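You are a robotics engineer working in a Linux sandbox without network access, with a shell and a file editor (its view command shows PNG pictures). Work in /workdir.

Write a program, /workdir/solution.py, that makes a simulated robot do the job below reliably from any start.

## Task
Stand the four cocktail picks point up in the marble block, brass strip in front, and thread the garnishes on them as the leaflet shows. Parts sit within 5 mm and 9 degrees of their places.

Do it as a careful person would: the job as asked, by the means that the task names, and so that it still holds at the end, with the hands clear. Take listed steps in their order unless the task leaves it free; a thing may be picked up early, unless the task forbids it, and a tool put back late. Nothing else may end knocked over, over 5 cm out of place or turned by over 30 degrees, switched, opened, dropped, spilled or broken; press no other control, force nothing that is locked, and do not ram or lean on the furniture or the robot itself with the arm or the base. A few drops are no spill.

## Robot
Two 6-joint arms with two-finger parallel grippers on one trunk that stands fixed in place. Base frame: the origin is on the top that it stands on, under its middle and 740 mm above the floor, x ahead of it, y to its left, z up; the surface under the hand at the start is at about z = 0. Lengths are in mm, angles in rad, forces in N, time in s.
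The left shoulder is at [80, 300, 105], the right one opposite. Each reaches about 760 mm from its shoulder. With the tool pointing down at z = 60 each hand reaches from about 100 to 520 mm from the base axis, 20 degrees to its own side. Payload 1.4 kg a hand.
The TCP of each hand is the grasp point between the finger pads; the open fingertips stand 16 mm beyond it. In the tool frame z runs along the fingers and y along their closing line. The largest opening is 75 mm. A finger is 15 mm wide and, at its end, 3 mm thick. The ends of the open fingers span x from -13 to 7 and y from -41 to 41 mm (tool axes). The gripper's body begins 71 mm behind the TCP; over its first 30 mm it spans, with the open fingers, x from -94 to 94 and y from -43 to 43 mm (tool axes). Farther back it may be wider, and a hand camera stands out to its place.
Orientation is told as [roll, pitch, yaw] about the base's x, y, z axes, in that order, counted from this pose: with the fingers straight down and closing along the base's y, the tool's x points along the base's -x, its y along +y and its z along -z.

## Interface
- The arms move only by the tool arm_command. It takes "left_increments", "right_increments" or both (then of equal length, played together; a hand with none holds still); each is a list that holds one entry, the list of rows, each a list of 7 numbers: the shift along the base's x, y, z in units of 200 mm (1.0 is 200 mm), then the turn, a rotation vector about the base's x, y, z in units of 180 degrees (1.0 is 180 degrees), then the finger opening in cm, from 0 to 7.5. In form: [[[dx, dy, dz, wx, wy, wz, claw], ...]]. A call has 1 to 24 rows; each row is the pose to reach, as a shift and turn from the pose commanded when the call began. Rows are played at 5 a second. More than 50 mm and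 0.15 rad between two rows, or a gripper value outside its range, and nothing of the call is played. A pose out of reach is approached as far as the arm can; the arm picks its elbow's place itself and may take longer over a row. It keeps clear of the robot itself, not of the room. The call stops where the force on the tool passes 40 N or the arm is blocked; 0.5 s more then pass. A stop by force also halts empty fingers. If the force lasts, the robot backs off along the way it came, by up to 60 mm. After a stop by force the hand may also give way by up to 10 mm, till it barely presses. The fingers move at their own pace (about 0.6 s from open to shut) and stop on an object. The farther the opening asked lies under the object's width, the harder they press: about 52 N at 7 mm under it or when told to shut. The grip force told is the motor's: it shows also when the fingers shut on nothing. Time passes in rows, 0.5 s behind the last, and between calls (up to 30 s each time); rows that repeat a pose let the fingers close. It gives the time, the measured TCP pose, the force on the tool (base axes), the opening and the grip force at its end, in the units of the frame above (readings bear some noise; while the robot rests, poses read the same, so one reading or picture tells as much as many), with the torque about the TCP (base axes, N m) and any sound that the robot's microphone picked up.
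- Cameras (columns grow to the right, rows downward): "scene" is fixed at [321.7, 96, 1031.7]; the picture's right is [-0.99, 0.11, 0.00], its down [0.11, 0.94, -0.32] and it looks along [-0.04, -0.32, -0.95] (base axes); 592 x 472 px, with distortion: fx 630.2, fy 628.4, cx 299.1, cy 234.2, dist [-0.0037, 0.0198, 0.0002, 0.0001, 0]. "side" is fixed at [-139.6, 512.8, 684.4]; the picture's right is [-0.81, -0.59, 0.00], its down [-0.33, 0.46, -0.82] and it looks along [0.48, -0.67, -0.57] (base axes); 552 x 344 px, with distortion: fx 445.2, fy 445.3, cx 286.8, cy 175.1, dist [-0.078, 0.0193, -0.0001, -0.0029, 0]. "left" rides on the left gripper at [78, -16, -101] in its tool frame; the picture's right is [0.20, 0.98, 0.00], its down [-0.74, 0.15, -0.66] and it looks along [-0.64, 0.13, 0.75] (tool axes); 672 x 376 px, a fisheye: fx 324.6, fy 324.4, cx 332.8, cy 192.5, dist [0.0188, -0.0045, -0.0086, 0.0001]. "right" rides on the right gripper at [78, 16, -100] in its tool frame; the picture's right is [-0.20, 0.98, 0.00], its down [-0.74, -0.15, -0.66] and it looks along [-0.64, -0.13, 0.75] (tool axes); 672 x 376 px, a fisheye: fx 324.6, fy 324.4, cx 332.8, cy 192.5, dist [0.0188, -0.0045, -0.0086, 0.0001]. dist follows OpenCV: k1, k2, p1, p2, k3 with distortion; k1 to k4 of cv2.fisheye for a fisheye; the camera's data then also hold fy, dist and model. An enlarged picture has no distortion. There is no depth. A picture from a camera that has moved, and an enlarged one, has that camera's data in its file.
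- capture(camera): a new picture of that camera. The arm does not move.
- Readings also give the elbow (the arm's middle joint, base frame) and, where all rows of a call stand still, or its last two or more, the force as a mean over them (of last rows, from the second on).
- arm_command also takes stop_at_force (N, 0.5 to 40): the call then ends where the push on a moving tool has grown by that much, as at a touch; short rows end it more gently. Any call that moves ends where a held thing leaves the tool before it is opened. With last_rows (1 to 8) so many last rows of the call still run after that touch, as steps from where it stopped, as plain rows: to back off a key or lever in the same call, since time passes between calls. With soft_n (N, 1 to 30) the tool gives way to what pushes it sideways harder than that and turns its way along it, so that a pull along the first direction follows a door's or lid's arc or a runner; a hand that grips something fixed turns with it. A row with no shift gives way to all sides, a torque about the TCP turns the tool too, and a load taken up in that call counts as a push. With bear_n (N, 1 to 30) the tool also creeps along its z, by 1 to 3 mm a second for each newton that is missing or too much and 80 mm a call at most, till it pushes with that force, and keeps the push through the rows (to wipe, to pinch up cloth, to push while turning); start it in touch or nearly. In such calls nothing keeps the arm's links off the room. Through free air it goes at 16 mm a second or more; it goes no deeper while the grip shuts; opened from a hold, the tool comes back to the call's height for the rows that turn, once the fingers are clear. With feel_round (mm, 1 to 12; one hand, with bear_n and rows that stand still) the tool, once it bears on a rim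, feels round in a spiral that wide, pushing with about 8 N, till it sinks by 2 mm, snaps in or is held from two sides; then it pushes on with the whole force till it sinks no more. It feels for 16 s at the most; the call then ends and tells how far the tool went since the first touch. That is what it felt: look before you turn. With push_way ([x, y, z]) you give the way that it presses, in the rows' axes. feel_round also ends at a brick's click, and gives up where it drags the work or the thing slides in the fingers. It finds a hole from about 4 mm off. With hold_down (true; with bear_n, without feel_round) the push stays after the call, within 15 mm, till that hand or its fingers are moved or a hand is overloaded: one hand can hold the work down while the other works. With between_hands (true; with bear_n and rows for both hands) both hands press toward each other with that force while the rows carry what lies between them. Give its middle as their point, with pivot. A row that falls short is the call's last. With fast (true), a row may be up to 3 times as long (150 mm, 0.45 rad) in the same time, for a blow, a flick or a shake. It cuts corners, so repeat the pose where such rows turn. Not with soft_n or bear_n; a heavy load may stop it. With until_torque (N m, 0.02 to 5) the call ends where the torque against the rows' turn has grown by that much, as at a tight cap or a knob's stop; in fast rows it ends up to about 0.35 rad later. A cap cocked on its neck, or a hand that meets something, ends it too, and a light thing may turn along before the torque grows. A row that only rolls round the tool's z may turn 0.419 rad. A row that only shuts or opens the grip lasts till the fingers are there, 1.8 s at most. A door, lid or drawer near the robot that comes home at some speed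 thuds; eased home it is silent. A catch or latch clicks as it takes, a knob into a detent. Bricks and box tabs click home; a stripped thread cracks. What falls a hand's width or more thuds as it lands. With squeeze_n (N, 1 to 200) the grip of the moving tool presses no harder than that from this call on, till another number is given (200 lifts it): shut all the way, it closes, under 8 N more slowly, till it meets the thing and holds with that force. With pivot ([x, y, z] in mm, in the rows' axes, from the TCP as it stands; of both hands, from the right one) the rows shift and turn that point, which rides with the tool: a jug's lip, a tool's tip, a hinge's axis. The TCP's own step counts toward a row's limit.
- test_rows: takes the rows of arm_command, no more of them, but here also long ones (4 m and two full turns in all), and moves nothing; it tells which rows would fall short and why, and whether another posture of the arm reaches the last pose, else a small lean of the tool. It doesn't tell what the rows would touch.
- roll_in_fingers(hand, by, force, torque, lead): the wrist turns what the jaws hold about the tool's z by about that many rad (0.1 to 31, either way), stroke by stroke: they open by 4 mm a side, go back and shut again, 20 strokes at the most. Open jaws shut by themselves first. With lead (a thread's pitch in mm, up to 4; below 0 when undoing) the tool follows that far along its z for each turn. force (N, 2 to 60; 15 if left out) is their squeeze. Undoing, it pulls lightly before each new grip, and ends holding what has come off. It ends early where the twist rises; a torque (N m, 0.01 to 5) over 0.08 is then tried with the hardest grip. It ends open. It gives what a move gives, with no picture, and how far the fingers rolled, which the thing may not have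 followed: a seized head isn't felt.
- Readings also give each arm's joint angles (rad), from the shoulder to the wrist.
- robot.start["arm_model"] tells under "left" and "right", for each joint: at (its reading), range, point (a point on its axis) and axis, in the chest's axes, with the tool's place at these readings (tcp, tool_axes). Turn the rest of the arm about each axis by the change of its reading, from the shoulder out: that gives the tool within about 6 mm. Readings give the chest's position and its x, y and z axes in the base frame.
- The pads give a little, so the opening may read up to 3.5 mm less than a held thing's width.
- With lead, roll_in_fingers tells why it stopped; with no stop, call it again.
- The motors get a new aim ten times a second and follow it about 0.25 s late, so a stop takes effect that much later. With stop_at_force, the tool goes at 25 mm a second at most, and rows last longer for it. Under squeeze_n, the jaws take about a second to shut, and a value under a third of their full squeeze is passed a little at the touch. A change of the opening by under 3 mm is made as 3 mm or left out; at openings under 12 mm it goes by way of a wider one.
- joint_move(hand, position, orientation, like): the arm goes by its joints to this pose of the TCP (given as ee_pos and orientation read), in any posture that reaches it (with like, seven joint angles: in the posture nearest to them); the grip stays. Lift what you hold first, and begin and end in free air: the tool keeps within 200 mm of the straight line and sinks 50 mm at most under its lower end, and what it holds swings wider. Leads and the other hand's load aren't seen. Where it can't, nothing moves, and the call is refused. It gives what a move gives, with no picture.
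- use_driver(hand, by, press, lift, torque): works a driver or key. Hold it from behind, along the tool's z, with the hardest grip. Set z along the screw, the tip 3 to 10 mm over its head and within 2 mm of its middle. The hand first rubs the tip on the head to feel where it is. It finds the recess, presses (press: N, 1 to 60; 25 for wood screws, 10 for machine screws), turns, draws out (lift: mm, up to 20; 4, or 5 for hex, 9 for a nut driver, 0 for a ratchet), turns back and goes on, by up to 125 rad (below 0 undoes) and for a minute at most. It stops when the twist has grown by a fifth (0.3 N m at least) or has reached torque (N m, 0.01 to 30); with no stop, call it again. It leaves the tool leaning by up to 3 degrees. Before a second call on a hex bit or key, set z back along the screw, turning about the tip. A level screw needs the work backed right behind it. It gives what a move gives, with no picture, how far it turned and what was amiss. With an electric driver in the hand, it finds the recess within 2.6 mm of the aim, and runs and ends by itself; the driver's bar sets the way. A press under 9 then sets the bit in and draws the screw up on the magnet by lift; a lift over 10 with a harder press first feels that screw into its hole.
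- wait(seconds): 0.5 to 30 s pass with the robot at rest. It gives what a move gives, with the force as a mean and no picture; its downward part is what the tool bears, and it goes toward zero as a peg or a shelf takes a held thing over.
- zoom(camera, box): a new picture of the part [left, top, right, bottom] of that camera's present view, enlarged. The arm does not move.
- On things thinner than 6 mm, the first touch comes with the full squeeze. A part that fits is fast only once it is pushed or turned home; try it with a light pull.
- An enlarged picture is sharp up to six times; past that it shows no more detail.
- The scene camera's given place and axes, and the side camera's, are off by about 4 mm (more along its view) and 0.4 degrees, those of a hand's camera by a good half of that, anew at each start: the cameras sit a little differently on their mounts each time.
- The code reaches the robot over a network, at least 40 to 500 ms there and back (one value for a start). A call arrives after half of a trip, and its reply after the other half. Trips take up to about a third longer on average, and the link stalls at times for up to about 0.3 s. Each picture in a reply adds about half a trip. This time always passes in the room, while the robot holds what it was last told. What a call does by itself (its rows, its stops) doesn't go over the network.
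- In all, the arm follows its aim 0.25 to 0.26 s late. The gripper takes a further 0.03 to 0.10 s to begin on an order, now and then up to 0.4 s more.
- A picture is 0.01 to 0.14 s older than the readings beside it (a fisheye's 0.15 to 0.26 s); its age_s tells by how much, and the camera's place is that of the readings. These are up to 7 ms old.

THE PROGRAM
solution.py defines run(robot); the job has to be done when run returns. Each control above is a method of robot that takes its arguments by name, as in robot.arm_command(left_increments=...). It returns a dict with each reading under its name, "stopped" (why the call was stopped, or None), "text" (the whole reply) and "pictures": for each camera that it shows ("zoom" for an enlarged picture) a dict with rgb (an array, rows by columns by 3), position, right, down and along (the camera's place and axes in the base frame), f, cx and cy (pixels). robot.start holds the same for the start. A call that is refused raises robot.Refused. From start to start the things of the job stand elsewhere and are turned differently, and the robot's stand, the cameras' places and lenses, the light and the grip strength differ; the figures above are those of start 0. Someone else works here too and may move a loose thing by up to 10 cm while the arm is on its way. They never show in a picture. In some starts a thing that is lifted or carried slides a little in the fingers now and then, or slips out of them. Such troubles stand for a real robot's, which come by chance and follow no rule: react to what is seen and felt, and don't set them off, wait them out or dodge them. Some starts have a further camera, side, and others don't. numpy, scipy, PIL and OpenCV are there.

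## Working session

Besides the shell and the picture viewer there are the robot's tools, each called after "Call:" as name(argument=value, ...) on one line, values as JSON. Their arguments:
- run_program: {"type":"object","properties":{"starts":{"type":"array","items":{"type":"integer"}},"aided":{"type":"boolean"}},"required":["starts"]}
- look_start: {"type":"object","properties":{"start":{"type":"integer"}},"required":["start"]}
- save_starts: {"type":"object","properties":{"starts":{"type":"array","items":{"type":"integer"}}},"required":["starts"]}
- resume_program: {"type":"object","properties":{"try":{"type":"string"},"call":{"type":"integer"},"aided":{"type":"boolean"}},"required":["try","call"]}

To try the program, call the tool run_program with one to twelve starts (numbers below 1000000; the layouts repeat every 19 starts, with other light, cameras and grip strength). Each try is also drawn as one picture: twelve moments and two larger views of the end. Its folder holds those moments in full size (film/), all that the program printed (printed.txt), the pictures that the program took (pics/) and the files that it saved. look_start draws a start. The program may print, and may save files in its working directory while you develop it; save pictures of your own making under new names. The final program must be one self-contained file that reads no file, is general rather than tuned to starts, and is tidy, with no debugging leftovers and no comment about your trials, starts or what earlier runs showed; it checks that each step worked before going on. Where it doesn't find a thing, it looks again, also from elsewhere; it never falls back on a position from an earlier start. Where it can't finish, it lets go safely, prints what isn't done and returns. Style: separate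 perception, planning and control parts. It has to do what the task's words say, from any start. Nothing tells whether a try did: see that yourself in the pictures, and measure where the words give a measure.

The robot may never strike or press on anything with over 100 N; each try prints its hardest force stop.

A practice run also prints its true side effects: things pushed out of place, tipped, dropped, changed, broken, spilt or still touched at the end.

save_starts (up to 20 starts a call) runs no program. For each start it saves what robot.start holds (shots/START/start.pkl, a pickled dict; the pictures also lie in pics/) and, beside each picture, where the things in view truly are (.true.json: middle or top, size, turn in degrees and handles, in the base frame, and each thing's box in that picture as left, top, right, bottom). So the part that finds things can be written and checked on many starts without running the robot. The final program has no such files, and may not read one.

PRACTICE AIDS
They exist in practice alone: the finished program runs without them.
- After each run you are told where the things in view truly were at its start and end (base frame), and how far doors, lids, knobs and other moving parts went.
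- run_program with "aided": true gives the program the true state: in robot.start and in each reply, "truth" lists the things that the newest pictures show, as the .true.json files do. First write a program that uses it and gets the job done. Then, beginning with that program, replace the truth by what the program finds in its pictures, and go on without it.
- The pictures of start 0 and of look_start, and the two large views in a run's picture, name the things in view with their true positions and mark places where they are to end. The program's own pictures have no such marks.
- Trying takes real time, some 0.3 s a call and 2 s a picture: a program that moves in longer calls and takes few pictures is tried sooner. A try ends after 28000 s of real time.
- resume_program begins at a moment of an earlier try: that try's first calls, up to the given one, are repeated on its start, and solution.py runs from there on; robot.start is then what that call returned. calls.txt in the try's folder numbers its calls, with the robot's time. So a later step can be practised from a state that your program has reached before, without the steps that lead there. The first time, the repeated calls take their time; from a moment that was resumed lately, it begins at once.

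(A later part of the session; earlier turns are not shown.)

```bash
cd /workdir && cat src/d_find.py src/e_eye.py; cat dev/log.py
```

```text
# ======================================================================================
# Perception: finding and measuring things
# ======================================================================================

SEEN, HALF_SEEN, GLIMPSED = 0.42, 0.32, 0.24  # shares of a thing's edges that show


def loosened(thing, level, height, yaw=0.0, lean=0.0):
    """The thing with more doubt about its pose."""
    spread = np.kron(np.eye(2), thing.pose.R.T) * [level, level, height, lean, lean, yaw * bool(thing.shape.yaws)]
    spread[:3, 3:] = skew(min(thing.shape.height / 2, PIVOT_HEIGHT) * UP) @ spread[3:, 3:]
    return thing._replace(doubt=thing.doubt + spread @ spread.T)


def as_gripped(thing, tool, opening):
    """The thing in the tool's frame, once the fingers have centred it, squared it up and squashed it."""
    pose = tool.inverse() @ thing.pose
    axes, middle = swing(pose.R[:, 1], np.array([0.0, 1.0, 0.0])) @ pose.R, thing.shape.height / 2 * UP
    shape = thing.shape if thing.shape is PICK else thing.shape.squashed(opening + 1.1)
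    doubt = np.diag([0.6, 0.8, 0.4, 0.015, 0.015, 0.015 * bool(shape.yaws)]) ** 2
    return Thing(shape, Pose(pose.outward(middle) * [1, 0, 1] - axes @ middle, axes), doubt)


def slid(thing, shift, lean):
    """The held thing with doubt about how it has slid and turned between the fingers."""
    spread = np.diag([shift, 0.1 * shift, shift, 0.1 * lean, lean, 0.1 * lean * bool(thing.shape.yaws)])
    spread[:3, 3:] = skew(thing.shape.height / 2 * UP) @ spread[3:, 3:]
    return thing._replace(doubt=thing.doubt + spread @ spread.T)


def nudged(pose, change):
    return pose @ Pose(change[..., :3], turn(change[..., 3:]))


def shown_edges(shape, pose, view, others):
    """The points and directions, in the shape's frame, of those of its edges that the view shows."""
    points, directions = shape.edges(pose.inward(view.pose.p))
    shown = view.shows(pose.outward(points), others=others)
    return points[shown], directions[shown]


def likely_changes(thing, views, others, freedom, count):
    """Tries poses within the thing's doubt; gives the best few, as multiples of the freedom."""
    outlines = []
    for view in views:
        points, directions = shown_edges(thing.shape, thing.pose, view, others)
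        if len(points) > 5:
            every = 1 + len(points) // 100
            points, ends = points[::every], (points + directions)[::every]
            normals = doubled(view.project(thing.pose.outward(ends)) - view.project(thing.pose.outward(points)))
            outlines.append((view, points, normals, view.slopes(0.5 * view.scale(thing.pose.p))))

    def merits(changes):
        poses, total = nudged(thing.pose, changes @ freedom.T), 0.0
        for view, points, normals, slopes in outlines:
            pixels = view.project(points @ poses.R.swapaxes(1, 2) + poses.p[:, None])
            total += (edge_strength(sample(slopes, pixels)) * normals).sum((1, 2))
        return total / max(1, sum(len(outline[1]) for outline in outlines)) - 0.01 * length(changes) ** 2

    scatter = np.random.default_rng(0).normal(size=(max(1500, 500 * count), 6))
    felt = length(freedom[:3].T) + length(freedom[3:].T) * length(thing.shape.bounds.corners).max()
    changes = 1.3 * scatter * (felt > 0.3)
    merit, best = np.concatenate([merits(batch) for batch in np.split(changes, len(changes) // 500)]), []
    while len(best) < count and merit.max() > -1:
        top = changes[merit.argmax()]
        near = top + scatter[:150] * (felt > 0.3) / np.maximum(1.5 * felt, 2)
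        best.append(near[merits(near).argmax()])
        merit[length((changes - top) * felt) < 2] = -1
    return best


def edge_misses(shape, pose, view, others, reach):
    """For each shown edge point: the way to the picture's edge, its trust, and its slope by the pose."""
    points, directions = shown_edges(shape, pose, view, others)
    if len(points) == 0:
        return np.zeros(0), np.zeros(0), np.zeros((0, 6))
    scale, pixels = view.scale(pose.outward(points.mean(0))), view.project(pose.outward(points))
    by_shift = (view.project(pose.outward(points[:, None] + 0.1 * np.eye(3))) - pixels[:, None]) / 0.1
    along = unit(np.einsum("ni,nij->nj", directions, by_shift))
    normals = along[:, ::-1] * [1, -1]
    reach = max(reach * scale, 0.8)
    steps = np.arange(-int(2.5 * reach) - 1, int(2.5 * reach) + 2)
    slopes = sample(view.slopes(0.15 * scale), pixels[:, None] + steps[:, None] * normals[:, None])
    steep = np.sqrt(slopes[..., 0])
    before, here, after = steep[:, :-2], steep[:, 1:-1], steep[:, 2:]
    ways = steps[1:-1] + (after - before) / np.maximum(2 * (2 * here - before - after), 1e-3)
    strength = (edge_strength(slopes[:, 1:-1]) * doubled(along)[:, None]).sum(-1).clip(0)
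    trust = strength * (here > np.maximum(before, after)) * np.exp(-0.5 * (ways / reach) ** 2)
    chosen = np.arange(len(points)), (trust * np.sqrt(here)).argmax(1)
    push = np.einsum("nij,nj->ni", by_shift, normals) / scale
    return ways[chosen] / scale, trust[chosen], np.c_[push, np.cross(points, push)]


def measure(thing, views, others=(), guesses=3):
    """Fits the thing's edges to the views. Gives the thing, and the share of its edges that were seen."""
    variances, directions = np.linalg.eigh(thing.doubt)
    freedom, fits = directions * np.sqrt(variances.clip(0)), []
    for change in likely_changes(thing, views, others, freedom, 1 if len(views) > 2 else guesses):
        for reach in (1.0, 0.7, 0.5, 0.35, 0.35):
            pose = nudged(thing.pose, freedom @ change)
            normal, pull, trusts = np.eye(6), -change, []
            for view in views:
                ways, trust, slope = edge_misses(thing.shape, pose, view, others, reach)
                noise = np.hypot(0.08, 0.25 / view.scale(pose.p))
                weighted = (slope @ freedom).T * trust / (max(len(trust), 40) * noise ** 2)
                normal, pull = normal + weighted @ slope @ freedom, pull + weighted @ ways
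                trusts.extend(trust)
            change = change + np.linalg.solve(normal, pull)
        support = sum(trusts) / max(len(trusts), 15)
        fitted = Thing(thing.shape, nudged(thing.pose, freedom @ change), freedom @ np.linalg.solve(normal, freedom.T))
        fits.append((support - 0.005 * change @ change, fitted, support))
    return max(fits, key=lambda fit: fit[0])[1:]


class Pairing:
    """The held thing and what it goes on or in, measured together in two views.

    The near view, from the working hand, shows them where the arm takes them to be; the side view
    shows them where the survey has them. The offset between the two is found along with both poses.
    """

    HELD, SEAT = NEAR, SIDE = 0, 1
    OFFSET_DOUBT = 2.2 ** 2 * np.eye(3)

    def __init__(self, held, seat, near, side, others):
        self.things, self.views, self.others = (held, seat), (near, side), others
        self.change, self.doubt = np.zeros(15), block_diag(held.doubt, seat.doubt, self.OFFSET_DOUBT)

    @property
    def offset(self):
        return self.change[12:]

    def _slope(self, thing, view):
        slope = np.eye(6, 15, 6 * thing)
        slope[:3, 12:] = (thing - view) * self.things[thing].pose.R.T
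        return slope

    def expected(self, thing, view):
        """One of the things as one of the views should show it."""
        (shape, pose, _), slope = self.things[thing], self._slope(thing, view)
        return Thing(shape, nudged(pose, slope @ self.change), slope @ self.doubt @ slope.T)

    def observe(self, thing, view, guesses=3):
        """Takes in what one view shows of one thing. Tells whether it shows it."""
        others = [*self.others, self.expected(1 - thing, view), *self.views[1 - view].screens]
        before = self.expected(thing, view)
        after, support = measure(before, [self.views[view]], others, guesses)
        if support > SEEN:
            step = before.pose.inverse() @ after.pose
            gain = self.doubt @ self._slope(thing, view).T @ np.linalg.pinv(before.doubt, 1e-10)
            self.change = self.change + gain @ np.r_[step.p, turn_between(np.eye(3), step.R)]
            self.doubt = self.doubt + gain @ (after.doubt - before.doubt) @ gain.T
        return support > SEEN


def colour_of(thing, views):
    """The thing's hue, saturation and brightness, against the white of each picture."""
    middle, colours = thing.shape.height / 2 * UP, []
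    for view in views:
        rim, _ = thing.shape.edges(thing.pose.inward(view.pose.p))
        spots = thing.pose.outward(middle + (rim - middle) * np.array([0.5, 0.65, 0.8])[:, None, None])
        colours.extend(sample(view.rgb, view.project(spots)).reshape(-1, 3) / view.white)
    return cv2.cvtColor(np.median(colours, axis=0).astype(np.float32)[None, None], cv2.COLOR_RGB2HSV)[0, 0]


def has_its_colour(thing, views):
    if thing.shape.colour is None:
        return True
    hue, saturation, brightness = colour_of(thing, views)
    (low, high), (palest, fullest), darkest = thing.shape.colour
    return (hue - low) % 360 <= high - low and palest <= saturation <= fullest and brightness >= darkest


def is_there(thing, support, views):
    """Whether enough of the thing's edges show; fewer do if its colour shows as well."""
    return support > SEEN or (support > GLIMPSED and thing.shape.colour is not None and has_its_colour(thing, views))


def overlaps(thing, others):
    middle = thing.pose.outward(thing.shape.height / 2 * UP)
    return any(solid.distance(other.pose.inward(middle)) < 4 for other in others for solid in other.shape.solids)


class Survey:
    """Finds things anywhere on the table, by their edges in top views made from many pictures."""

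    STEP, COARSE = 1.25, 8  # mm a cell; cells between the points that are projected exactly
    CORNER, CELLS = np.array([60.0, -640.0]), (56 * 8, 80 * 8)

    def __init__(self, views):
        self.views, self._levels = views, {}
        coarse = np.stack(np.meshgrid(*(np.arange(n // self.COARSE) for n in self.CELLS)), -1)
        self.grid = self.CORNER + ((coarse + 0.5) * self.COARSE - 0.5) * self.STEP

    @staticmethod
    def sharpness(view, points):
        """How well the view shows level detail at these points."""
        sight = view.pose.p - points
        return view.shows(points, margin=3.0) * (200 * sight[..., 2] / length(sight) ** 2) ** 2

    def best_views(self, point, count=6):
        sharpness = np.array([self.sharpness(view, point[None])[0] for view in self.views])
        return [self.views[index] for index in np.argsort(-sharpness)[:count] if sharpness[index] > 0]

    def level(self, z):
        """The edges at this height, as a mean over the views."""
        if z not in self._levels:
            points, total, weights = np.insert(self.grid, 2, z, axis=-1), 0.0, 0.05
            for view in self.views:
                weight = cv2.resize(self.sharpness(view, points).astype(np.float32), self.CELLS)[..., None]
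                top_view = sample(view.tones, cv2.resize(view.project(points), self.CELLS))
                total, weights = total + weight * edge_strength(slope_field(top_view, 0.9)), weights + weight
            self._levels[z] = total / weights
        return self._levels[z]

    def guesses(self, shape, z):
        """Poses at which the edges of the shape's top match, the best first."""
        points, directions = shape.edges(1e4 * UP)
        top = points[:, 2] > shape.height - 12.5
        points, directions, heights = points[top], directions[top], 3 * np.round((z + points[top, 2]) / 3)
        yaws = np.arange(*shape.yaws, 4 / shape.radius) if shape.yaws else [0.0]
        half, score, best_yaw = int(shape.radius / self.STEP) + 2, 0.0, 0.0
        for yaw in yaws:
            R, match = turn(yaw * UP), 0.0
            columns, rows = np.round((points @ R.T)[:, :2] / self.STEP).astype(int).T + half
            for height in np.unique(heights):
                pattern = np.zeros((2 * half + 1, 2 * half + 1, 2), np.float32)
                np.add.at(pattern, (rows, columns), doubled(directions @ R.T) * (heights == height)[:, None])
                match += sum(cv2.filter2D(self.level(height)[..., k], -1, pattern[..., k] / len(points),
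                                          borderType=cv2.BORDER_CONSTANT) for k in (0, 1))
            score, best_yaw = np.maximum(score, match), np.where(match > score, yaw, best_yaw)
        while score.max() > 0.1:
            _, _, _, cell = cv2.minMaxLoc(score)
            yield Pose([*(self.CORNER + self.STEP * np.array(cell)), z], turn(best_yaw[cell[::-1]] * UP))
            cv2.circle(score, cell, 8, 0, -1)

    def check(self, thing, known):
        """Measures a thing that may stand at a known place."""
        views = self.best_views(thing.pose.outward(min(thing.shape.height, COLLAR_TOP) * UP))
        if not views or not has_its_colour(thing, views):
            return thing, 0.0
        return measure(loosened(thing, 1.5, 1.5, 0.05, 0.04), views, known)

    def find(self, shape, z, count=1, known=(), least=SEEN):
        """Up to so many things of this shape that stand at this height, the surest first."""
        fits = []
        for pose in islice(self.guesses(shape, z), 60):
            taken = [*known, *(thing for thing, support in fits if support > 0.6)]
            views = self.best_views(pose.outward(shape.height * UP))
            thing = loosened(Thing(shape, pose), 2.0, 2.5, 2 / shape.radius)
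            if len(views) > 1 and not overlaps(thing, taken) and has_its_colour(thing, views):
                fits.append(measure(thing, views, known))
            if len(fits) > count + 2:
                break
        found = []
        for thing, support in sorted(fits, key=lambda fit: -fit[1]):
            if support > least and not overlaps(thing, found):
                found.append(thing)
        return found[:count]


class Scene:
    """Where the things of the job were last seen."""

    def __init__(self):
        self.block = self.holder = self.tray = None
        self.loose, self.stacks = [], [[] for _ in RECIPE]

    def things(self, without=None):
        things = [self.block, self.holder, self.tray, *self.loose, *sum(self.stacks, [])]
        return [thing for thing in things if thing is not None and thing is not without]

    def missing(self):
        """The seats and shapes that are still to be set, in the leaflet's order."""
        return [(seat, shapes[layer]) for layer in range(len(RECIPE[0])) for seat, shapes in enumerate(RECIPE)
                if layer >= len(self.stacks[seat])]

    def hole(self, seat):
        return self.block.pose.outward([*BLOCK_SEATS[seat, :2], BLOCK_TOP])

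    def seated_pick(self, seat):
        return Thing(PICK, self.block.pose @ Pose(BLOCK_SEATS[seat]))

    def goal(self, seat):
        """The place of the next part at this seat of the block."""
        height = sum(COLLAR_TOP if thing.shape is PICK else thing.shape.height for thing in self.stacks[seat])
        return self.block.pose @ Pose(BLOCK_SEATS[seat] + height * UP)

    def mouth(self, seat):
        """Where the next part's foot enters: the top of the hole, or the pick's point."""
        return self.seated_pick(seat).pose.outward(PICK_LENGTH * UP) if self.stacks[seat] else self.hole(seat)

    def take_in(self, survey):
        """Finds everything anew."""
        blocks = survey.find(BLOCK, 0.0)
        if not blocks:
            raise Setback("the marble block is not seen")
        self.block, self.tray, self.loose = blocks[0], None, []
        self.holder = next(iter(survey.find(HOLDER, self.block.pose.p[2], 1, blocks)), None)
        self._find_stacks(survey)
        if self.holder is not None:
            self._find_picks(survey)
        self._find_garnishes(survey, (self.holder or self.block).pose.p[2])

    def _find_stacks(self, survey):
        """Measures the parts that are known to be set, and looks whether one more is on each stack."""
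        counts, self.stacks = [len(stack) for stack in self.stacks], [[] for _ in RECIPE]
        for seat, (shapes, count) in enumerate(zip(RECIPE, counts)):
            for layer, shape in enumerate(shapes[:count + 1]):
                thing, support = survey.check(Thing(shape, self.goal(seat)), self.things())
                if layer < count or support > GLIMPSED:
                    self.stacks[seat].append(thing)

    def _find_picks(self, survey):
        seats = self.holder.pose.outward(HOLDER_SEATS)
        picks = [survey.check(Thing(PICK, Pose(seat)), self.things()) for seat in seats]
        self.loose += [pick for pick, support in picks if support > GLIMPSED]

    def _find_garnishes(self, survey, table):
        """Looks on the tray first; for any that are not there, on the table and on the block."""
        for pose in islice(survey.guesses(TRAY, table), 1):
            self.tray, _ = survey.check(Thing(TRAY, pose), [self.block])
        wanted = [shape for _, shape in self.missing()]
        for least, floor, shape in product((SEEN, HALF_SEEN), (TRAY_FLOOR, 0.0, BLOCK_TOP), GARNISHES):
            lacking = wanted.count(shape) - sum(thing.shape is shape for thing in self.loose)
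            if lacking:
                self.loose += survey.find(shape, table + floor, lacking, self.things(), least)


class Eye:
    """A hand's camera."""

    def __init__(self, robot, arm):
        self.robot, self.arm, self.calibration = robot, arm, arm.calibration
        self.lens = View(robot.start["pictures"][arm.side])

    def look(self, points=None):
        """A picture from where the hand stands, enlarged on the points if any are given."""
        if points is None:
            picture = self.robot.capture(camera=self.arm.side)["pictures"][self.arm.side]
        else:
            picture = self.robot.zoom(camera=self.arm.side, box=self._box(points))["pictures"]["zoom"]
        view = View(picture)
        view.motors, view.play, view.opening = self.arm.motors, self.arm.play, self.arm.opening
        self.locate(view)
        return view

    def locate(self, view):
        """Sets the view's pose by the present calibration."""
        view.tool = self.calibration.kinematics.pose(self.calibration.joints(view.motors, view.play))
        view.pose, view.screens = view.tool @ self.calibration.mount, hand_things(view.tool, view.opening)

    def correct(self, view, pose):
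        """Takes this to be the camera's true pose, for this view and the next ones."""
        self.calibration.nominal_mount = view.tool.inverse() @ pose
        self.locate(view)

    def orient(self, view, landmark, others, shift, angle, guesses=3):
        """Corrects the camera's pose by a thing whose place is known."""
        spread = np.diag([shift] * 3 + [angle] * 3)
        spread[:3, 3:] = angle * skew(landmark.pose.inward(view.pose.p))
        seen, support = measure(landmark._replace(doubt=spread @ spread.T), [view], others, guesses)
        if support > GLIMPSED:
            self.correct(view, landmark.pose @ seen.pose.inverse() @ view.pose)

    def _box(self, points):
        self.lens.pose = self.arm.tool @ self.calibration.mount
        pixels = self.lens.project(points).clip(0, self.lens.size)
        half = np.clip(np.ptp(pixels, axis=0).max() / 2 + 20, 56, self.lens.size.min() // 2 - 1)
        middle = np.clip((pixels.min(0) + pixels.max(0)) / 2, half, self.lens.size - half)
        return [int(round(edge)) for edge in (*(middle - half), *(middle + half))]


import pickle, time, traceback
np.set_printoptions(precision=1, suppress=True, linewidth=200)
LOG = []; VIEWS = {}; NOTE = []; JOB = []; CALLS = [0]
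def note(*a): NOTE.append(f'{CALLS[0]} ' + ' '.join(str(x) for x in a))
class Rec:
    def __init__(s, robot):
        s.r = robot; s.start = robot.start; s.Refused = robot.Refused; s.truth = None
        LOG.append(('start', {}, {k: v for k, v in robot.start.items()}))
    def __getattr__(s, n):
        def f(**k):
            r = getattr(s.r, n)(**k); CALLS[0] += 1
            LOG.append((n, k, {a: b for a, b in r.items() if a != 'pictures'}))
            if r.get('pictures'): s.truth = r.get('truth')
            if r.get('stopped'): note('STOPPED', r['stopped'])
            extra = [l for l in r['text'].split('\n') if not l.startswith(('clock', 'left', 'right_', 'chest', 'right joints allow', 'truth'))]
            if extra and n == 'arm_command': note('TEXT', ' / '.join(extra)[:300])
            return r
        return f
def plain(t): return (t.shape.name, t.pose.p, t.pose.R, t.doubt)
def _wrap():
    global measure
    init = View.__init__
    def vinit(self, picture, pose=None):
        init(self, picture, pose); self.n = CALLS[0]
        VIEWS[self.n] = dict(picture=dict(picture, rgb=cv2.imencode('.png', picture['rgb'][:, :, ::-1])[1]), truth=JOB[0].truth)
    View.__init__ = vinit
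    loc = Eye.locate
    def locate(self, view):
        loc(self, view); VIEWS[view.n].update(side=self.arm.side, motors=view.motors, play=view.play, opening=view.opening, tool=(view.tool.p, view.tool.R), pose=(view.pose.p, view.pose.R))
    Eye.locate = locate
    m = measure
    def measure(thing, views, others=(), *a, **k):
        out, su = m(thing, views, others, *a, **k)
        LOG.append(('measure', dict(before=plain(thing), views=[v.n for v in views], others=[plain(o) for o in others], by=traceback.extract_stack()[-2].name), dict(after=plain(out), support=su)))
        if len(views) == 1 or su > 0.2:
            H = turn(JOB[1].arm.tool.yaw * UP)
            note('  fit', traceback.extract_stack()[-2].name[:7], thing.shape.name, f'{su:.2f}', out.pose.p, 'd', (out.pose.p - thing.pose.p) @ H, 'lean', (out.pose.axis @ H)[:2] / DEG)
        return out, su
    for name in ('glide', 'settle', 'travel', 'fingers', 'dip'):
        def mk(name, f):
            def g(self, *a, **k):
                if not a: return f(self, *a, **k)
                c = CALLS[0]; r = f(self, *a, **k); last = [l for l in LOG if l[0] == 'arm_command'][-1][2]
                if name == 'fingers': note(' fingers', a, k, '->', self.opening, last['right_grasp_force'])
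                elif name in ('settle', 'dip'):
                    if name == 'settle': self.dev_place = a[1]
                    note(' ' + name, CALLS[0] - c, r, a[1], 'err', (self.tool.outward(a[0]) - self.dev_place) @ turn(self.tool.yaw * UP), 'F', last['right_force'], 'op', self.opening)
                else:
                    pose = [x for x in a if isinstance(x, Pose)][-1]; H = turn(pose.yaw * UP)
                    pt = JOB[1].held.pose.p if JOB[1].held else FINGER_CORNER
                    note(' ' + name, CALLS[0] - c, r, pose.outward(pt), 'err', (self.tool.outward(pt) - pose.outward(pt)) @ H, 'F', last['right_force'], 'op', self.opening)
                return r
            return g
        setattr(Arm, name, mk(name, getattr(Arm, name)))
    ji = Job.__init__
    def jinit(self, robot): JOB.append(self); ji(self, robot)
    Job.__init__ = jinit
    tk = Job.take
    def take(self, thing, hold):
        g = thing.pose @ hold.inverse(); note('== TAKE', thing.shape.name, thing.pose.p, 'tilt', round(np.arccos(-g.R[2, 2]) / DEG), 'heading', round(g.yaw / DEG)); return tk(self, thing, hold)
    Job.take = take
    st = Planner.setting
    def setting(self, held, *a):
        r = st(self, held, *a); note('== PUT', held.shape.name, 'heading', r and round(Pose(0, r.R @ held.pose.R.T).yaw / DEG)); return r
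    Planner.setting = setting
    ti = Scene.take_in
    def take_in(self, survey):
        ti(self, survey); note('== SURVEY', [len(s) for s in self.stacks], [t.shape.name[:3] for t in self.loose])
    Scene.take_in = take_in
    cs = Job.check_seat
    def check_seat(self, seat):
        r = cs(self, seat); H = turn(self.arm.tool.yaw * UP); h = self.held.pose
        note(' SEAT offset', (r.goal - self.scene.goal(seat).p) @ H, 'miss', (self.arm.tool.outward(h.p) - r.mouth) @ H, 'held', h.outward(self.held.shape.height / 2 * UP), round(np.arctan2(h.axis[0], -h.axis[2]) / DEG, 1)); return r
    Job.check_seat = check_seat
    si = Setback.__init__
    def sinit(self, *a): si(self, *a); note('SETBACK', *a)
    Setback.__init__ = sinit
_wrap()
_run = run
def run(robot):
    JOB.append(Rec(robot)); t = time.time(); c = time.process_time()
    try: _run(JOB[0])
    except Exception: note(traceback.format_exc()); print(traceback.format_exc()[-100:])
    finally:
        pickle.dump(dict(log=LOG, views=VIEWS, errors=JOB[1].calibration.errors, landmarks=JOB[1].calibration.landmarks), open('log.pkl', 'wb'))
        open('notes.txt', 'w').write('\n'.join(NOTE) + '\n')
        print('calls', CALLS[0], 'real', round(time.time() - t), 'cpu', round(time.process_time() - c), [n[:60] for n in NOTE if 'STOPPED' in n][:3])
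```

Call:
run_program(starts=[1124,1125,1126,1127,1128,1129,1130,1131,1132,1133])

```text
start 1124: the program ran to its end; ended at 721 s after 498 calls; force stops 0; side effects: none; picture: runs/030_start1124/film.png
truly, at the start (base frame, mm): marble pick block middle [452.0, -165.0, 17.0], turned -90.0 degrees; steel cocktail pick middle [217.0, -393.0, 64.0], turned -75.0 degrees; red cherry middle [264.0, -189.0, 14.0], turned -91.0 degrees; orange wheel middle [320.0, -238.0, 8.0], turned -91.0 degrees; red cherry middle [266.0, -79.0, 14.0], turned -91.0 degrees; steel cocktail pick middle [261.0, -381.0, 64.0], turned -75.0 degrees; candied ginger middle [255.0, -246.0, 11.0], turned -91.0 degrees; lime wheel middle [207.0, -133.0, 8.0], turned -91.0 degrees; red cherry middle [205.0, -245.0, 14.0], turned -91.0 degrees; steel cocktail pick middle [304.0, -370.0, 64.0], turned -75.0 degrees; green olive middle [209.0, -21.0, 16.0], turned -91.0 degrees; pearl onion middle [270.0, -134.0, 13.0], turned -91.0 degrees; green olive middle [326.0, -165.0, 16.0], turned -91.0 degrees; steel cocktail pick middle [347.0, -358.0, 64.0], turned -75.0 degrees; pineapple cube middle [259.0, -22.0, 13.0], turned -91.0 degrees; orange wheel middle [324.0, -32.0, 8.0], turned -91.0 degrees
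truly, at the end (base frame, mm): marble pick block middle [452.0, -165.0, 17.0], turned -90.0 degrees; steel cocktail pick middle [459.0, -258.0, 68.0], turned -30.0 degrees; red cherry middle [458.0, -135.0, 84.0], turned -122.0 degrees; orange wheel middle [459.0, -258.0, 75.0], turned -114.0 degrees; red cherry middle [459.0, -72.0, 90.0], turned -128.0 degrees; steel cocktail pick middle [460.0, -197.0, 68.0], turned -75.0 degrees; candied ginger middle [459.0, -135.0, 60.0], turned -91.0 degrees; lime wheel middle [459.0, -135.0, 70.0], turned -73.0 degrees; red cherry middle [458.0, -258.0, 89.0], turned -91.0 degrees; steel cocktail pick middle [459.0, -135.0, 68.0], turned -75.0 degrees; green olive middle [459.0, -196.0, 65.0], turned -174.0 degrees; pearl onion middle [460.0, -197.0, 86.0], turned -136.0 degrees; green olive middle [460.0, -197.0, 106.0], turned -129.0 degrees; steel cocktail pick middle [459.0, -73.0, 68.0], turned -67.0 degrees; pineapple cube middle [459.0, -258.0, 62.0], turned 180.0 degrees; orange wheel middle [459.0, -73.0, 76.0], turned -129.0 degrees
calls 498 real 755 cpu 81 []

start 1125: the program ran to its end; ended at 815 s after 511 calls; force stops 0; side effects: none; picture: runs/030_start1125/film.png
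truly, at the start (base frame, mm): marble pick block middle [459.0, -173.0, 17.0], turned -94.0 degrees; steel cocktail pick middle [241.0, -356.0, 64.0], turned -81.0 degrees; red cherry middle [251.0, -186.0, 14.0], turned -80.0 degrees; orange wheel middle [316.0, -223.0, 8.0], turned -80.0 degrees; red cherry middle [232.0, -78.0, 14.0], turned -80.0 degrees; steel cocktail pick middle [285.0, -348.0, 64.0], turned -81.0 degrees; candied ginger middle [253.0, -244.0, 11.0], turned -80.0 degrees; lime wheel middle [184.0, -142.0, 8.0], turned -80.0 degrees; red cherry middle [204.0, -252.0, 14.0], turned -80.0 degrees; steel cocktail pick middle [330.0, -341.0, 64.0], turned -81.0 degrees; green olive middle [164.0, -32.0, 16.0], turned -80.0 degrees; pearl onion middle [246.0, -131.0, 13.0], turned -80.0 degrees; green olive middle [308.0, -150.0, 16.0], turned -80.0 degrees; steel cocktail pick middle [374.0, -334.0, 64.0], turned -81.0 degrees; pineapple cube middle [214.0, -23.0, 13.0], turned -80.0 degrees; orange wheel middle [279.0, -20.0, 8.0], turned -80.0 degrees
truly, at the end (base frame, mm): marble pick block middle [459.0, -173.0, 17.0], turned -94.0 degrees; steel cocktail pick middle [460.0, -267.0, 68.0], turned -51.0 degrees; red cherry middle [468.0, -143.0, 84.0], turned -100.0 degrees; orange wheel middle [461.0, -267.0, 75.0], turned -122.0 degrees; red cherry middle [473.0, -83.0, 90.0], turned -129.0 degrees; steel cocktail pick middle [464.0, -205.0, 68.0], turned -85.0 degrees; candied ginger middle [469.0, -142.0, 60.0], turned 177.0 degrees; lime wheel middle [469.0, -144.0, 70.0], turned -18.0 degrees; red cherry middle [459.0, -267.0, 89.0], turned -84.0 degrees; steel cocktail pick middle [469.0, -143.0, 68.0], turned -78.0 degrees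; green olive middle [464.0, -205.0, 65.0], turned -167.0 degrees; pearl onion middle [464.0, -204.0, 86.0], turned -136.0 degrees; green olive middle [464.0, -205.0, 106.0], turned -115.0 degrees; steel cocktail pick middle [474.0, -82.0, 68.0], turned -79.0 degrees; pineapple cube middle [460.0, -267.0, 62.0], turned 177.0 degrees; orange wheel middle [473.0, -82.0, 76.0], turned -132.0 degrees
calls 511 real 835 cpu 88 []

start 1126: the program ran to its end; ended at 772 s after 497 calls; force stops 0; side effects: none; picture: runs/030_start1126/film.png
truly, at the start (base frame, mm): marble pick block middle [460.0, -225.0, 17.0], turned -89.0 degrees; steel cocktail pick middle [288.0, -426.0, 64.0], turned -93.0 degrees; red cherry middle [276.0, -289.0, 14.0], turned -88.0 degrees; orange wheel middle [334.0, -335.0, 8.0], turned -88.0 degrees; red cherry middle [273.0, -179.0, 14.0], turned -88.0 degrees; steel cocktail pick middle [333.0, -429.0, 64.0], turned -93.0 degrees; candied ginger middle [270.0, -346.0, 11.0], turned -88.0 degrees; lime wheel middle [217.0, -236.0, 8.0], turned -88.0 degrees; red cherry middle [220.0, -347.0, 14.0], turned -88.0 degrees; steel cocktail pick middle [378.0, -431.0, 64.0], turned -93.0 degrees; green olive middle [214.0, -124.0, 16.0], turned -88.0 degrees; pearl onion middle [280.0, -234.0, 13.0], turned -88.0 degrees; green olive middle [337.0, -262.0, 16.0], turned -88.0 degrees; steel cocktail pick middle [423.0, -433.0, 64.0], turned -93.0 degrees; pineapple cube middle [264.0, -122.0, 13.0], turned -88.0 degrees; orange wheel middle [329.0, -130.0, 8.0], turned -88.0 degrees
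truly, at the end (base frame, mm): marble pick block middle [460.0, -225.0, 17.0], turned -89.0 degrees; steel cocktail pick middle [468.0, -317.0, 68.0], turned -76.0 degrees; red cherry middle [467.0, -194.0, 84.0], turned -66.0 degrees; orange wheel middle [468.0, -317.0, 75.0], turned -82.0 degrees; red cherry middle [465.0, -132.0, 90.0], turned -119.0 degrees; steel cocktail pick middle [468.0, -255.0, 68.0], turned -84.0 degrees; candied ginger middle [465.0, -193.0, 60.0], turned 0.0 degrees; lime wheel middle [467.0, -194.0, 70.0], turned -28.0 degrees; red cherry middle [467.0, -316.0, 89.0], turned -61.0 degrees; steel cocktail pick middle [466.0, -194.0, 68.0], turned -84.0 degrees; green olive middle [467.0, -256.0, 106.0], turned -148.0 degrees; pearl onion middle [468.0, -256.0, 86.0], turned -111.0 degrees; green olive middle [467.0, -255.0, 65.0], turned -104.0 degrees; steel cocktail pick middle [465.0, -132.0, 68.0], turned -78.0 degrees; pineapple cube middle [468.0, -317.0, 62.0], turned -90.0 degrees; orange wheel middle [465.0, -132.0, 76.0], turned -118.0 degrees
calls 497 real 803 cpu 85 []

start 1127: the program ran to its end; ended at 924 s after 539 calls; force stops 0; side effects: none; picture: runs/030_start1127/film.png
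truly, at the start (base frame, mm): marble pick block middle [406.0, -72.0, 17.0], turned -97.0 degrees; steel cocktail pick middle [238.0, -346.0, 64.0], turned -87.0 degrees; red cherry middle [231.0, -126.0, 14.0], turned -93.0 degrees; orange wheel middle [285.0, -177.0, 8.0], turned -93.0 degrees; red cherry middle [238.0, -16.0, 14.0], turned -93.0 degrees; steel cocktail pick middle [283.0, -344.0, 64.0], turned -87.0 degrees; candied ginger middle [220.0, -182.0, 11.0], turned -93.0 degrees; lime wheel middle [177.0, -67.0, 8.0], turned -93.0 degrees; red cherry middle [170.0, -179.0, 14.0], turned -93.0 degrees; steel cocktail pick middle [328.0, -341.0, 64.0], turned -87.0 degrees; green olive middle [183.0, 45.0, 16.0], turned -93.0 degrees; pearl onion middle [240.0, -71.0, 13.0], turned -93.0 degrees; green olive middle [295.0, -104.0, 16.0], turned -93.0 degrees; steel cocktail pick middle [373.0, -339.0, 64.0], turned -87.0 degrees; pineapple cube middle [233.0, 42.0, 13.0], turned -93.0 degrees; orange wheel middle [298.0, 29.0, 8.0], turned -93.0 degrees
truly, at the end (base frame, mm): marble pick block middle [406.0, -72.0, 17.0], turned -97.0 degrees; steel cocktail pick middle [402.0, -166.0, 68.0], turned -58.0 degrees; red cherry middle [417.0, -44.0, 84.0], turned -137.0 degrees; orange wheel middle [402.0, -166.0, 75.0], turned -139.0 degrees; red cherry middle [424.0, 17.0, 90.0], turned -139.0 degrees; steel cocktail pick middle [410.0, -105.0, 68.0], turned -86.0 degrees; candied ginger middle [418.0, -44.0, 60.0], turned 174.0 degrees; lime wheel middle [418.0, -44.0, 70.0], turned -62.0 degrees; red cherry middle [402.0, -165.0, 89.0], turned 147.0 degrees; steel cocktail pick middle [418.0, -43.0, 68.0], turned -79.0 degrees; green olive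 middle [409.0, -105.0, 65.0], turned -175.0 degrees; pearl onion middle [410.0, -105.0, 86.0], turned -153.0 degrees; green olive middle [409.0, -106.0, 106.0], turned -139.0 degrees; steel cocktail pick middle [425.0, 18.0, 68.0], turned -64.0 degrees; pineapple cube middle [402.0, -166.0, 62.0], turned 173.0 degrees; orange wheel middle [425.0, 18.0, 76.0], turned -134.0 degrees
calls 539 real 917 cpu 90 []

start 1128: the program ran to its end; ended at 871 s after 513 calls; force stops 0; side effects: none; picture: runs/030_start1128/film.png
truly, at the start (base frame, mm): marble pick block middle [390.0, -59.0, 17.0], turned -93.0 degrees; steel cocktail pick middle [172.0, -319.0, 64.0], turned -91.0 degrees; red cherry middle [199.0, -115.0, 14.0], turned -91.0 degrees; orange wheel middle [254.0, -164.0, 8.0], turned -91.0 degrees; red cherry middle [201.0, -5.0, 14.0], turned -91.0 degrees; steel cocktail pick middle [217.0, -320.0, 64.0], turned -91.0 degrees; candied ginger middle [189.0, -172.0, 11.0], turned -91.0 degrees; lime wheel middle [142.0, -58.0, 8.0], turned -91.0 degrees; red cherry middle [139.0, -170.0, 14.0], turned -91.0 degrees; steel cocktail pick middle [262.0, -320.0, 64.0], turned -91.0 degrees; green olive middle [145.0, 54.0, 16.0], turned -91.0 degrees; pearl onion middle [205.0, -60.0, 13.0], turned -91.0 degrees; green olive middle [261.0, -91.0, 16.0], turned -91.0 degrees; steel cocktail pick middle [307.0, -321.0, 64.0], turned -91.0 degrees; pineapple cube middle [195.0, 52.0, 13.0], turned -91.0 degrees; orange wheel middle [259.0, 42.0, 8.0], turned -91.0 degrees
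truly, at the end (base frame, mm): marble pick block middle [390.0, -59.0, 17.0], turned -93.0 degrees; steel cocktail pick middle [393.0, -153.0, 68.0], turned -57.0 degrees; red cherry middle [399.0, -30.0, 84.0], turned -170.0 degrees; orange wheel middle [393.0, -153.0, 75.0], turned -133.0 degrees; red cherry middle [402.0, 32.0, 90.0], turned -150.0 degrees; steel cocktail pick middle [396.0, -91.0, 68.0], turned -56.0 degrees; candied ginger middle [399.0, -29.0, 60.0], turned 177.0 degrees; lime wheel middle [398.0, -30.0, 70.0], turned -75.0 degrees; red cherry middle [394.0, -153.0, 89.0], turned 123.0 degrees; steel cocktail pick middle [399.0, -29.0, 68.0], turned -79.0 degrees; green olive middle [396.0, -90.0, 65.0], turned 164.0 degrees; pearl onion middle [396.0, -92.0, 86.0], turned -155.0 degrees; green olive middle [395.0, -92.0, 106.0], turned -139.0 degrees; steel cocktail pick middle [403.0, 33.0, 68.0], turned -79.0 degrees; pineapple cube middle [392.0, -153.0, 62.0], turned 177.0 degrees; orange wheel middle [404.0, 32.0, 76.0], turned -125.0 degrees
calls 513 real 880 cpu 89 []

start 1129: the program ran to its end; ended at 914 s after 584 calls; force stops 0; side effects: none; picture: runs/030_start1129/film.png
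truly, at the start (base frame, mm): marble pick block middle [403.0, -77.0, 17.0], turned -88.0 degrees; steel cocktail pick middle [179.0, -339.0, 64.0], turned -88.0 degrees; red cherry middle [197.0, -148.0, 14.0], turned -90.0 degrees; orange wheel middle [254.0, -196.0, 8.0], turned -90.0 degrees; red cherry middle [198.0, -38.0, 14.0], turned -90.0 degrees; steel cocktail pick middle [224.0, -337.0, 64.0], turned -88.0 degrees; candied ginger middle [189.0, -205.0, 11.0], turned -90.0 degrees; lime wheel middle [139.0, -93.0, 8.0], turned -90.0 degrees; red cherry middle [139.0, -205.0, 14.0], turned -90.0 degrees; steel cocktail pick middle [269.0, -335.0, 64.0], turned -88.0 degrees; green olive middle [140.0, 19.0, 16.0], turned -90.0 degrees; pearl onion middle [202.0, -93.0, 13.0], turned -90.0 degrees; green olive middle [259.0, -123.0, 16.0], turned -90.0 degrees; steel cocktail pick middle [314.0, -333.0, 64.0], turned -88.0 degrees; pineapple cube middle [190.0, 19.0, 13.0], turned -90.0 degrees; orange wheel middle [255.0, 10.0, 8.0], turned -90.0 degrees
truly, at the end (base frame, mm): marble pick block middle [403.0, -77.0, 17.0], turned -88.0 degrees; steel cocktail pick middle [414.0, -169.0, 68.0], turned -34.0 degrees; red cherry middle [409.0, -46.0, 84.0], turned 161.0 degrees; orange wheel middle [414.0, -169.0, 75.0], turned -96.0 degrees; red cherry middle [406.0, 16.0, 90.0], turned -140.0 degrees; steel cocktail pick middle [412.0, -108.0, 68.0], turned -26.0 degrees; candied ginger middle [409.0, -46.0, 60.0], turned -177.0 degrees; lime wheel middle [408.0, -46.0, 70.0], turned -43.0 degrees; red cherry middle [414.0, -169.0, 89.0], turned 137.0 degrees; steel cocktail pick middle [409.0, -46.0, 68.0], turned -78.0 degrees; green olive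 middle [412.0, -107.0, 65.0], turned -164.0 degrees; pearl onion middle [411.0, -107.0, 86.0], turned -156.0 degrees; green olive middle [411.0, -108.0, 106.0], turned -141.0 degrees; steel cocktail pick middle [407.0, 16.0, 68.0], turned -69.0 degrees; pineapple cube middle [415.0, -170.0, 62.0], turned -178.0 degrees; orange wheel middle [407.0, 16.0, 76.0], turned -126.0 degrees
calls 584 real 910 cpu 90 []

start 1130: the program ran to its end; ended at 1434 s after 866 calls; force stops 0; side effects: none; picture: runs/030_start1130/film.png
truly, at the start (base frame, mm): marble pick block middle [410.0, -54.0, 17.0], turned -97.0 degrees; steel cocktail pick middle [279.0, -353.0, 64.0], turned -70.0 degrees; red cherry middle [221.0, -135.0, 14.0], turned -79.0 degrees; orange wheel middle [286.0, -171.0, 8.0], turned -79.0 degrees; red cherry middle [200.0, -27.0, 14.0], turned -79.0 degrees; steel cocktail pick middle [322.0, -338.0, 64.0], turned -70.0 degrees; candied ginger middle [224.0, -192.0, 11.0], turned -79.0 degrees; lime wheel middle [153.0, -92.0, 8.0], turned -79.0 degrees; red cherry middle [175.0, -202.0, 14.0], turned -79.0 degrees; steel cocktail pick middle [364.0, -322.0, 64.0], turned -70.0 degrees; green olive middle [132.0, 18.0, 16.0], turned -79.0 degrees; pearl onion middle [215.0, -80.0, 13.0], turned -79.0 degrees; green olive middle [277.0, -98.0, 16.0], turned -79.0 degrees; steel cocktail pick middle [409.0, -302.0, 64.0], turned -58.0 degrees; pineapple cube middle [181.0, 28.0, 13.0], turned -79.0 degrees; orange wheel middle [246.0, 31.0, 8.0], turned -79.0 degrees
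truly, at the end (base frame, mm): marble pick block middle [410.0, -54.0, 17.0], turned -97.0 degrees; steel cocktail pick middle [407.0, -147.0, 68.0], turned -63.0 degrees; red cherry middle [420.0, -24.0, 84.0], turned -123.0 degrees; orange wheel middle [406.0, -147.0, 75.0], turned -123.0 degrees; red cherry middle [428.0, 37.0, 90.0], turned -130.0 degrees; steel cocktail pick middle [415.0, -85.0, 68.0], turned -85.0 degrees; candied ginger middle [421.0, -24.0, 60.0], turned 173.0 degrees; lime wheel middle [421.0, -24.0, 70.0], turned -55.0 degrees; red cherry middle [406.0, -147.0, 89.0], turned 178.0 degrees; steel cocktail pick middle [421.0, -24.0, 68.0], turned -76.0 degrees; green olive middle [414.0, -86.0, 65.0], turned -175.0 degrees; pearl onion middle [414.0, -86.0, 86.0], turned -145.0 degrees; green olive middle [414.0, -86.0, 106.0], turned -132.0 degrees; steel cocktail pick middle [428.0, 37.0, 68.0], turned -59.0 degrees; pineapple cube middle [407.0, -147.0, 62.0], turned 173.0 degrees; orange wheel middle [427.0, 37.0, 76.0], turned -134.0 degrees
Setback: the pick is not seen where it should be
Setback: the pick is not seen where it should be
Setback: the pick is not seen where it should be
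Setback: the pick is not seen where it should be
calls 866 real 1482 cpu 209 []

start 1131: the program ran to its end; ended at 732 s after 522 calls; force stops 0; side effects: none; picture: runs/030_start1131/film.png
truly, at the start (base frame, mm): marble pick block middle [441.0, -162.0, 17.0], turned -86.0 degrees; steel cocktail pick middle [327.0, -440.0, 64.0], turned -68.0 degrees; red cherry middle [269.0, -173.0, 14.0], turned -89.0 degrees; orange wheel middle [327.0, -220.0, 8.0], turned -89.0 degrees; red cherry middle [267.0, -63.0, 14.0], turned -89.0 degrees; steel cocktail pick middle [368.0, -424.0, 64.0], turned -68.0 degrees; candied ginger middle [263.0, -230.0, 11.0], turned -89.0 degrees; lime wheel middle [210.0, -120.0, 8.0], turned -89.0 degrees; red cherry middle [213.0, -232.0, 14.0], turned -89.0 degrees; steel cocktail pick middle [410.0, -407.0, 64.0], turned -68.0 degrees; green olive middle [208.0, -8.0, 16.0], turned -89.0 degrees; pearl onion middle [273.0, -118.0, 13.0], turned -89.0 degrees; green olive middle [331.0, -147.0, 16.0], turned -89.0 degrees; steel cocktail pick middle [452.0, -391.0, 64.0], turned -68.0 degrees; pineapple cube middle [258.0, -6.0, 13.0], turned -89.0 degrees; orange wheel middle [323.0, -14.0, 8.0], turned -89.0 degrees
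truly, at the end (base frame, mm): marble pick block middle [441.0, -162.0, 17.0], turned -86.0 degrees; steel cocktail pick middle [455.0, -254.0, 68.0], turned -50.0 degrees; red cherry middle [446.0, -132.0, 84.0], turned -115.0 degrees; orange wheel middle [455.0, -254.0, 75.0], turned -115.0 degrees; red cherry middle [441.0, -70.0, 90.0], turned -128.0 degrees; steel cocktail pick middle [451.0, -193.0, 68.0], turned -27.0 degrees; candied ginger middle [446.0, -131.0, 60.0], turned -85.0 degrees; lime wheel middle [447.0, -131.0, 70.0], turned -63.0 degrees; red cherry middle [454.0, -254.0, 89.0], turned -84.0 degrees; steel cocktail pick middle [446.0, -132.0, 68.0], turned -79.0 degrees; green olive middle [450.0, -193.0, 65.0], turned -161.0 degrees; pearl onion middle [451.0, -193.0, 86.0], turned -137.0 degrees; green olive middle [450.0, -193.0, 106.0], turned -123.0 degrees; steel cocktail pick middle [443.0, -70.0, 68.0], turned -72.0 degrees; pineapple cube middle [455.0, -254.0, 62.0], turned -175.0 degrees; orange wheel middle [443.0, -69.0, 76.0], turned -123.0 degrees
calls 522 real 785 cpu 89 []

start 1132: the program ran to its end; ended at 754 s after 526 calls; force stops 0; side effects: none; picture: runs/030_start1132/film.png
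truly, at the start (base frame, mm): marble pick block middle [450.0, -169.0, 17.0], turned -94.0 degrees; steel cocktail pick middle [294.0, -360.0, 64.0], turned -88.0 degrees; red cherry middle [277.0, -180.0, 14.0], turned -93.0 degrees; orange wheel middle [331.0, -231.0, 8.0], turned -93.0 degrees; red cherry middle [282.0, -70.0, 14.0], turned -93.0 degrees; steel cocktail pick middle [339.0, -358.0, 64.0], turned -88.0 degrees; candied ginger middle [266.0, -237.0, 11.0], turned -93.0 degrees; lime wheel middle [221.0, -122.0, 8.0], turned -93.0 degrees; red cherry middle [216.0, -234.0, 14.0], turned -93.0 degrees; steel cocktail pick middle [384.0, -357.0, 64.0], turned -88.0 degrees; green olive middle [227.0, -10.0, 16.0], turned -93.0 degrees; pearl onion middle [284.0, -125.0, 13.0], turned -93.0 degrees; green olive middle [340.0, -158.0, 16.0], turned -93.0 degrees; steel cocktail pick middle [429.0, -356.0, 64.0], turned -88.0 degrees; pineapple cube middle [277.0, -13.0, 13.0], turned -93.0 degrees; orange wheel middle [341.0, -25.0, 8.0], turned -93.0 degrees
truly, at the end (base frame, mm): marble pick block middle [450.0, -169.0, 17.0], turned -94.0 degrees; steel cocktail pick middle [451.0, -263.0, 68.0], turned -86.0 degrees; red cherry middle [460.0, -140.0, 84.0], turned -120.0 degrees; orange wheel middle [450.0, -262.0, 75.0], turned -120.0 degrees; red cherry middle [465.0, -77.0, 90.0], turned -135.0 degrees; steel cocktail pick middle [456.0, -201.0, 68.0], turned -85.0 degrees; candied ginger middle [460.0, -139.0, 60.0], turned -94.0 degrees; lime wheel middle [461.0, -140.0, 70.0], turned -69.0 degrees; red cherry middle [450.0, -263.0, 89.0], turned -98.0 degrees; steel cocktail pick middle [461.0, -140.0, 68.0], turned -78.0 degrees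; green olive middle [455.0, -201.0, 65.0], turned -158.0 degrees; pearl onion middle [454.0, -201.0, 86.0], turned -135.0 degrees; green olive middle [456.0, -201.0, 106.0], turned -120.0 degrees; steel cocktail pick middle [466.0, -78.0, 68.0], turned -78.0 degrees; pineapple cube middle [450.0, -263.0, 62.0], turned 175.0 degrees; orange wheel middle [466.0, -78.0, 76.0], turned -132.0 degrees
calls 526 real 787 cpu 83 []

start 1133: the program ran to its end; ended at 892 s after 547 calls; force stops 0; side effects: none; picture: runs/030_start1133/film.png
truly, at the start (base frame, mm): marble pick block middle [462.0, -127.0, 17.0], turned -84.0 degrees; steel cocktail pick middle [216.0, -337.0, 64.0], turned -92.0 degrees; red cherry middle [253.0, -193.0, 14.0], turned -84.0 degrees; orange wheel middle [314.0, -235.0, 8.0], turned -84.0 degrees; red cherry middle [242.0, -83.0, 14.0], turned -84.0 degrees; steel cocktail pick middle [261.0, -339.0, 64.0], turned -92.0 degrees; candied ginger middle [250.0, -250.0, 11.0], turned -84.0 degrees; lime wheel middle [189.0, -144.0, 8.0], turned -84.0 degrees; red cherry middle [201.0, -255.0, 14.0], turned -84.0 degrees; steel cocktail pick middle [306.0, -341.0, 64.0], turned -92.0 degrees; green olive middle [178.0, -32.0, 16.0], turned -84.0 degrees; pearl onion middle [252.0, -138.0, 13.0], turned -84.0 degrees; green olive middle [312.0, -162.0, 16.0], turned -84.0 degrees; steel cocktail pick middle [351.0, -342.0, 64.0], turned -92.0 degrees; pineapple cube middle [228.0, -27.0, 13.0], turned -84.0 degrees; orange wheel middle [293.0, -30.0, 8.0], turned -84.0 degrees
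truly, at the end (base frame, mm): marble pick block middle [462.0, -127.0, 17.0], turned -84.0 degrees; steel cocktail pick middle [479.0, -219.0, 68.0], turned -49.0 degrees; red cherry middle [466.0, -96.0, 84.0], turned -108.0 degrees; orange wheel middle [479.0, -218.0, 75.0], turned -108.0 degrees; red cherry middle [460.0, -34.0, 90.0], turned -123.0 degrees; steel cocktail pick middle [473.0, -157.0, 68.0], turned -86.0 degrees; candied ginger middle [465.0, -96.0, 60.0], turned -174.0 degrees; lime wheel middle [465.0, -96.0, 70.0], turned -11.0 degrees; red cherry middle [478.0, -219.0, 89.0], turned -154.0 degrees; steel cocktail pick middle [466.0, -96.0, 68.0], turned -78.0 degrees; green olive middle [472.0, -157.0, 65.0], turned -154.0 degrees; pearl onion middle [472.0, -157.0, 86.0], turned -131.0 degrees; green olive middle [472.0, -157.0, 106.0], turned -115.0 degrees; steel cocktail pick middle [460.0, -34.0, 68.0], turned -64.0 degrees; pineapple cube middle [478.0, -218.0, 62.0], turned -84.0 degrees; orange wheel middle [460.0, -33.0, 76.0], turned -117.0 degrees
Setback: the pineapple cube is not seen where it should be
calls 547 real 882 cpu 107 []
```

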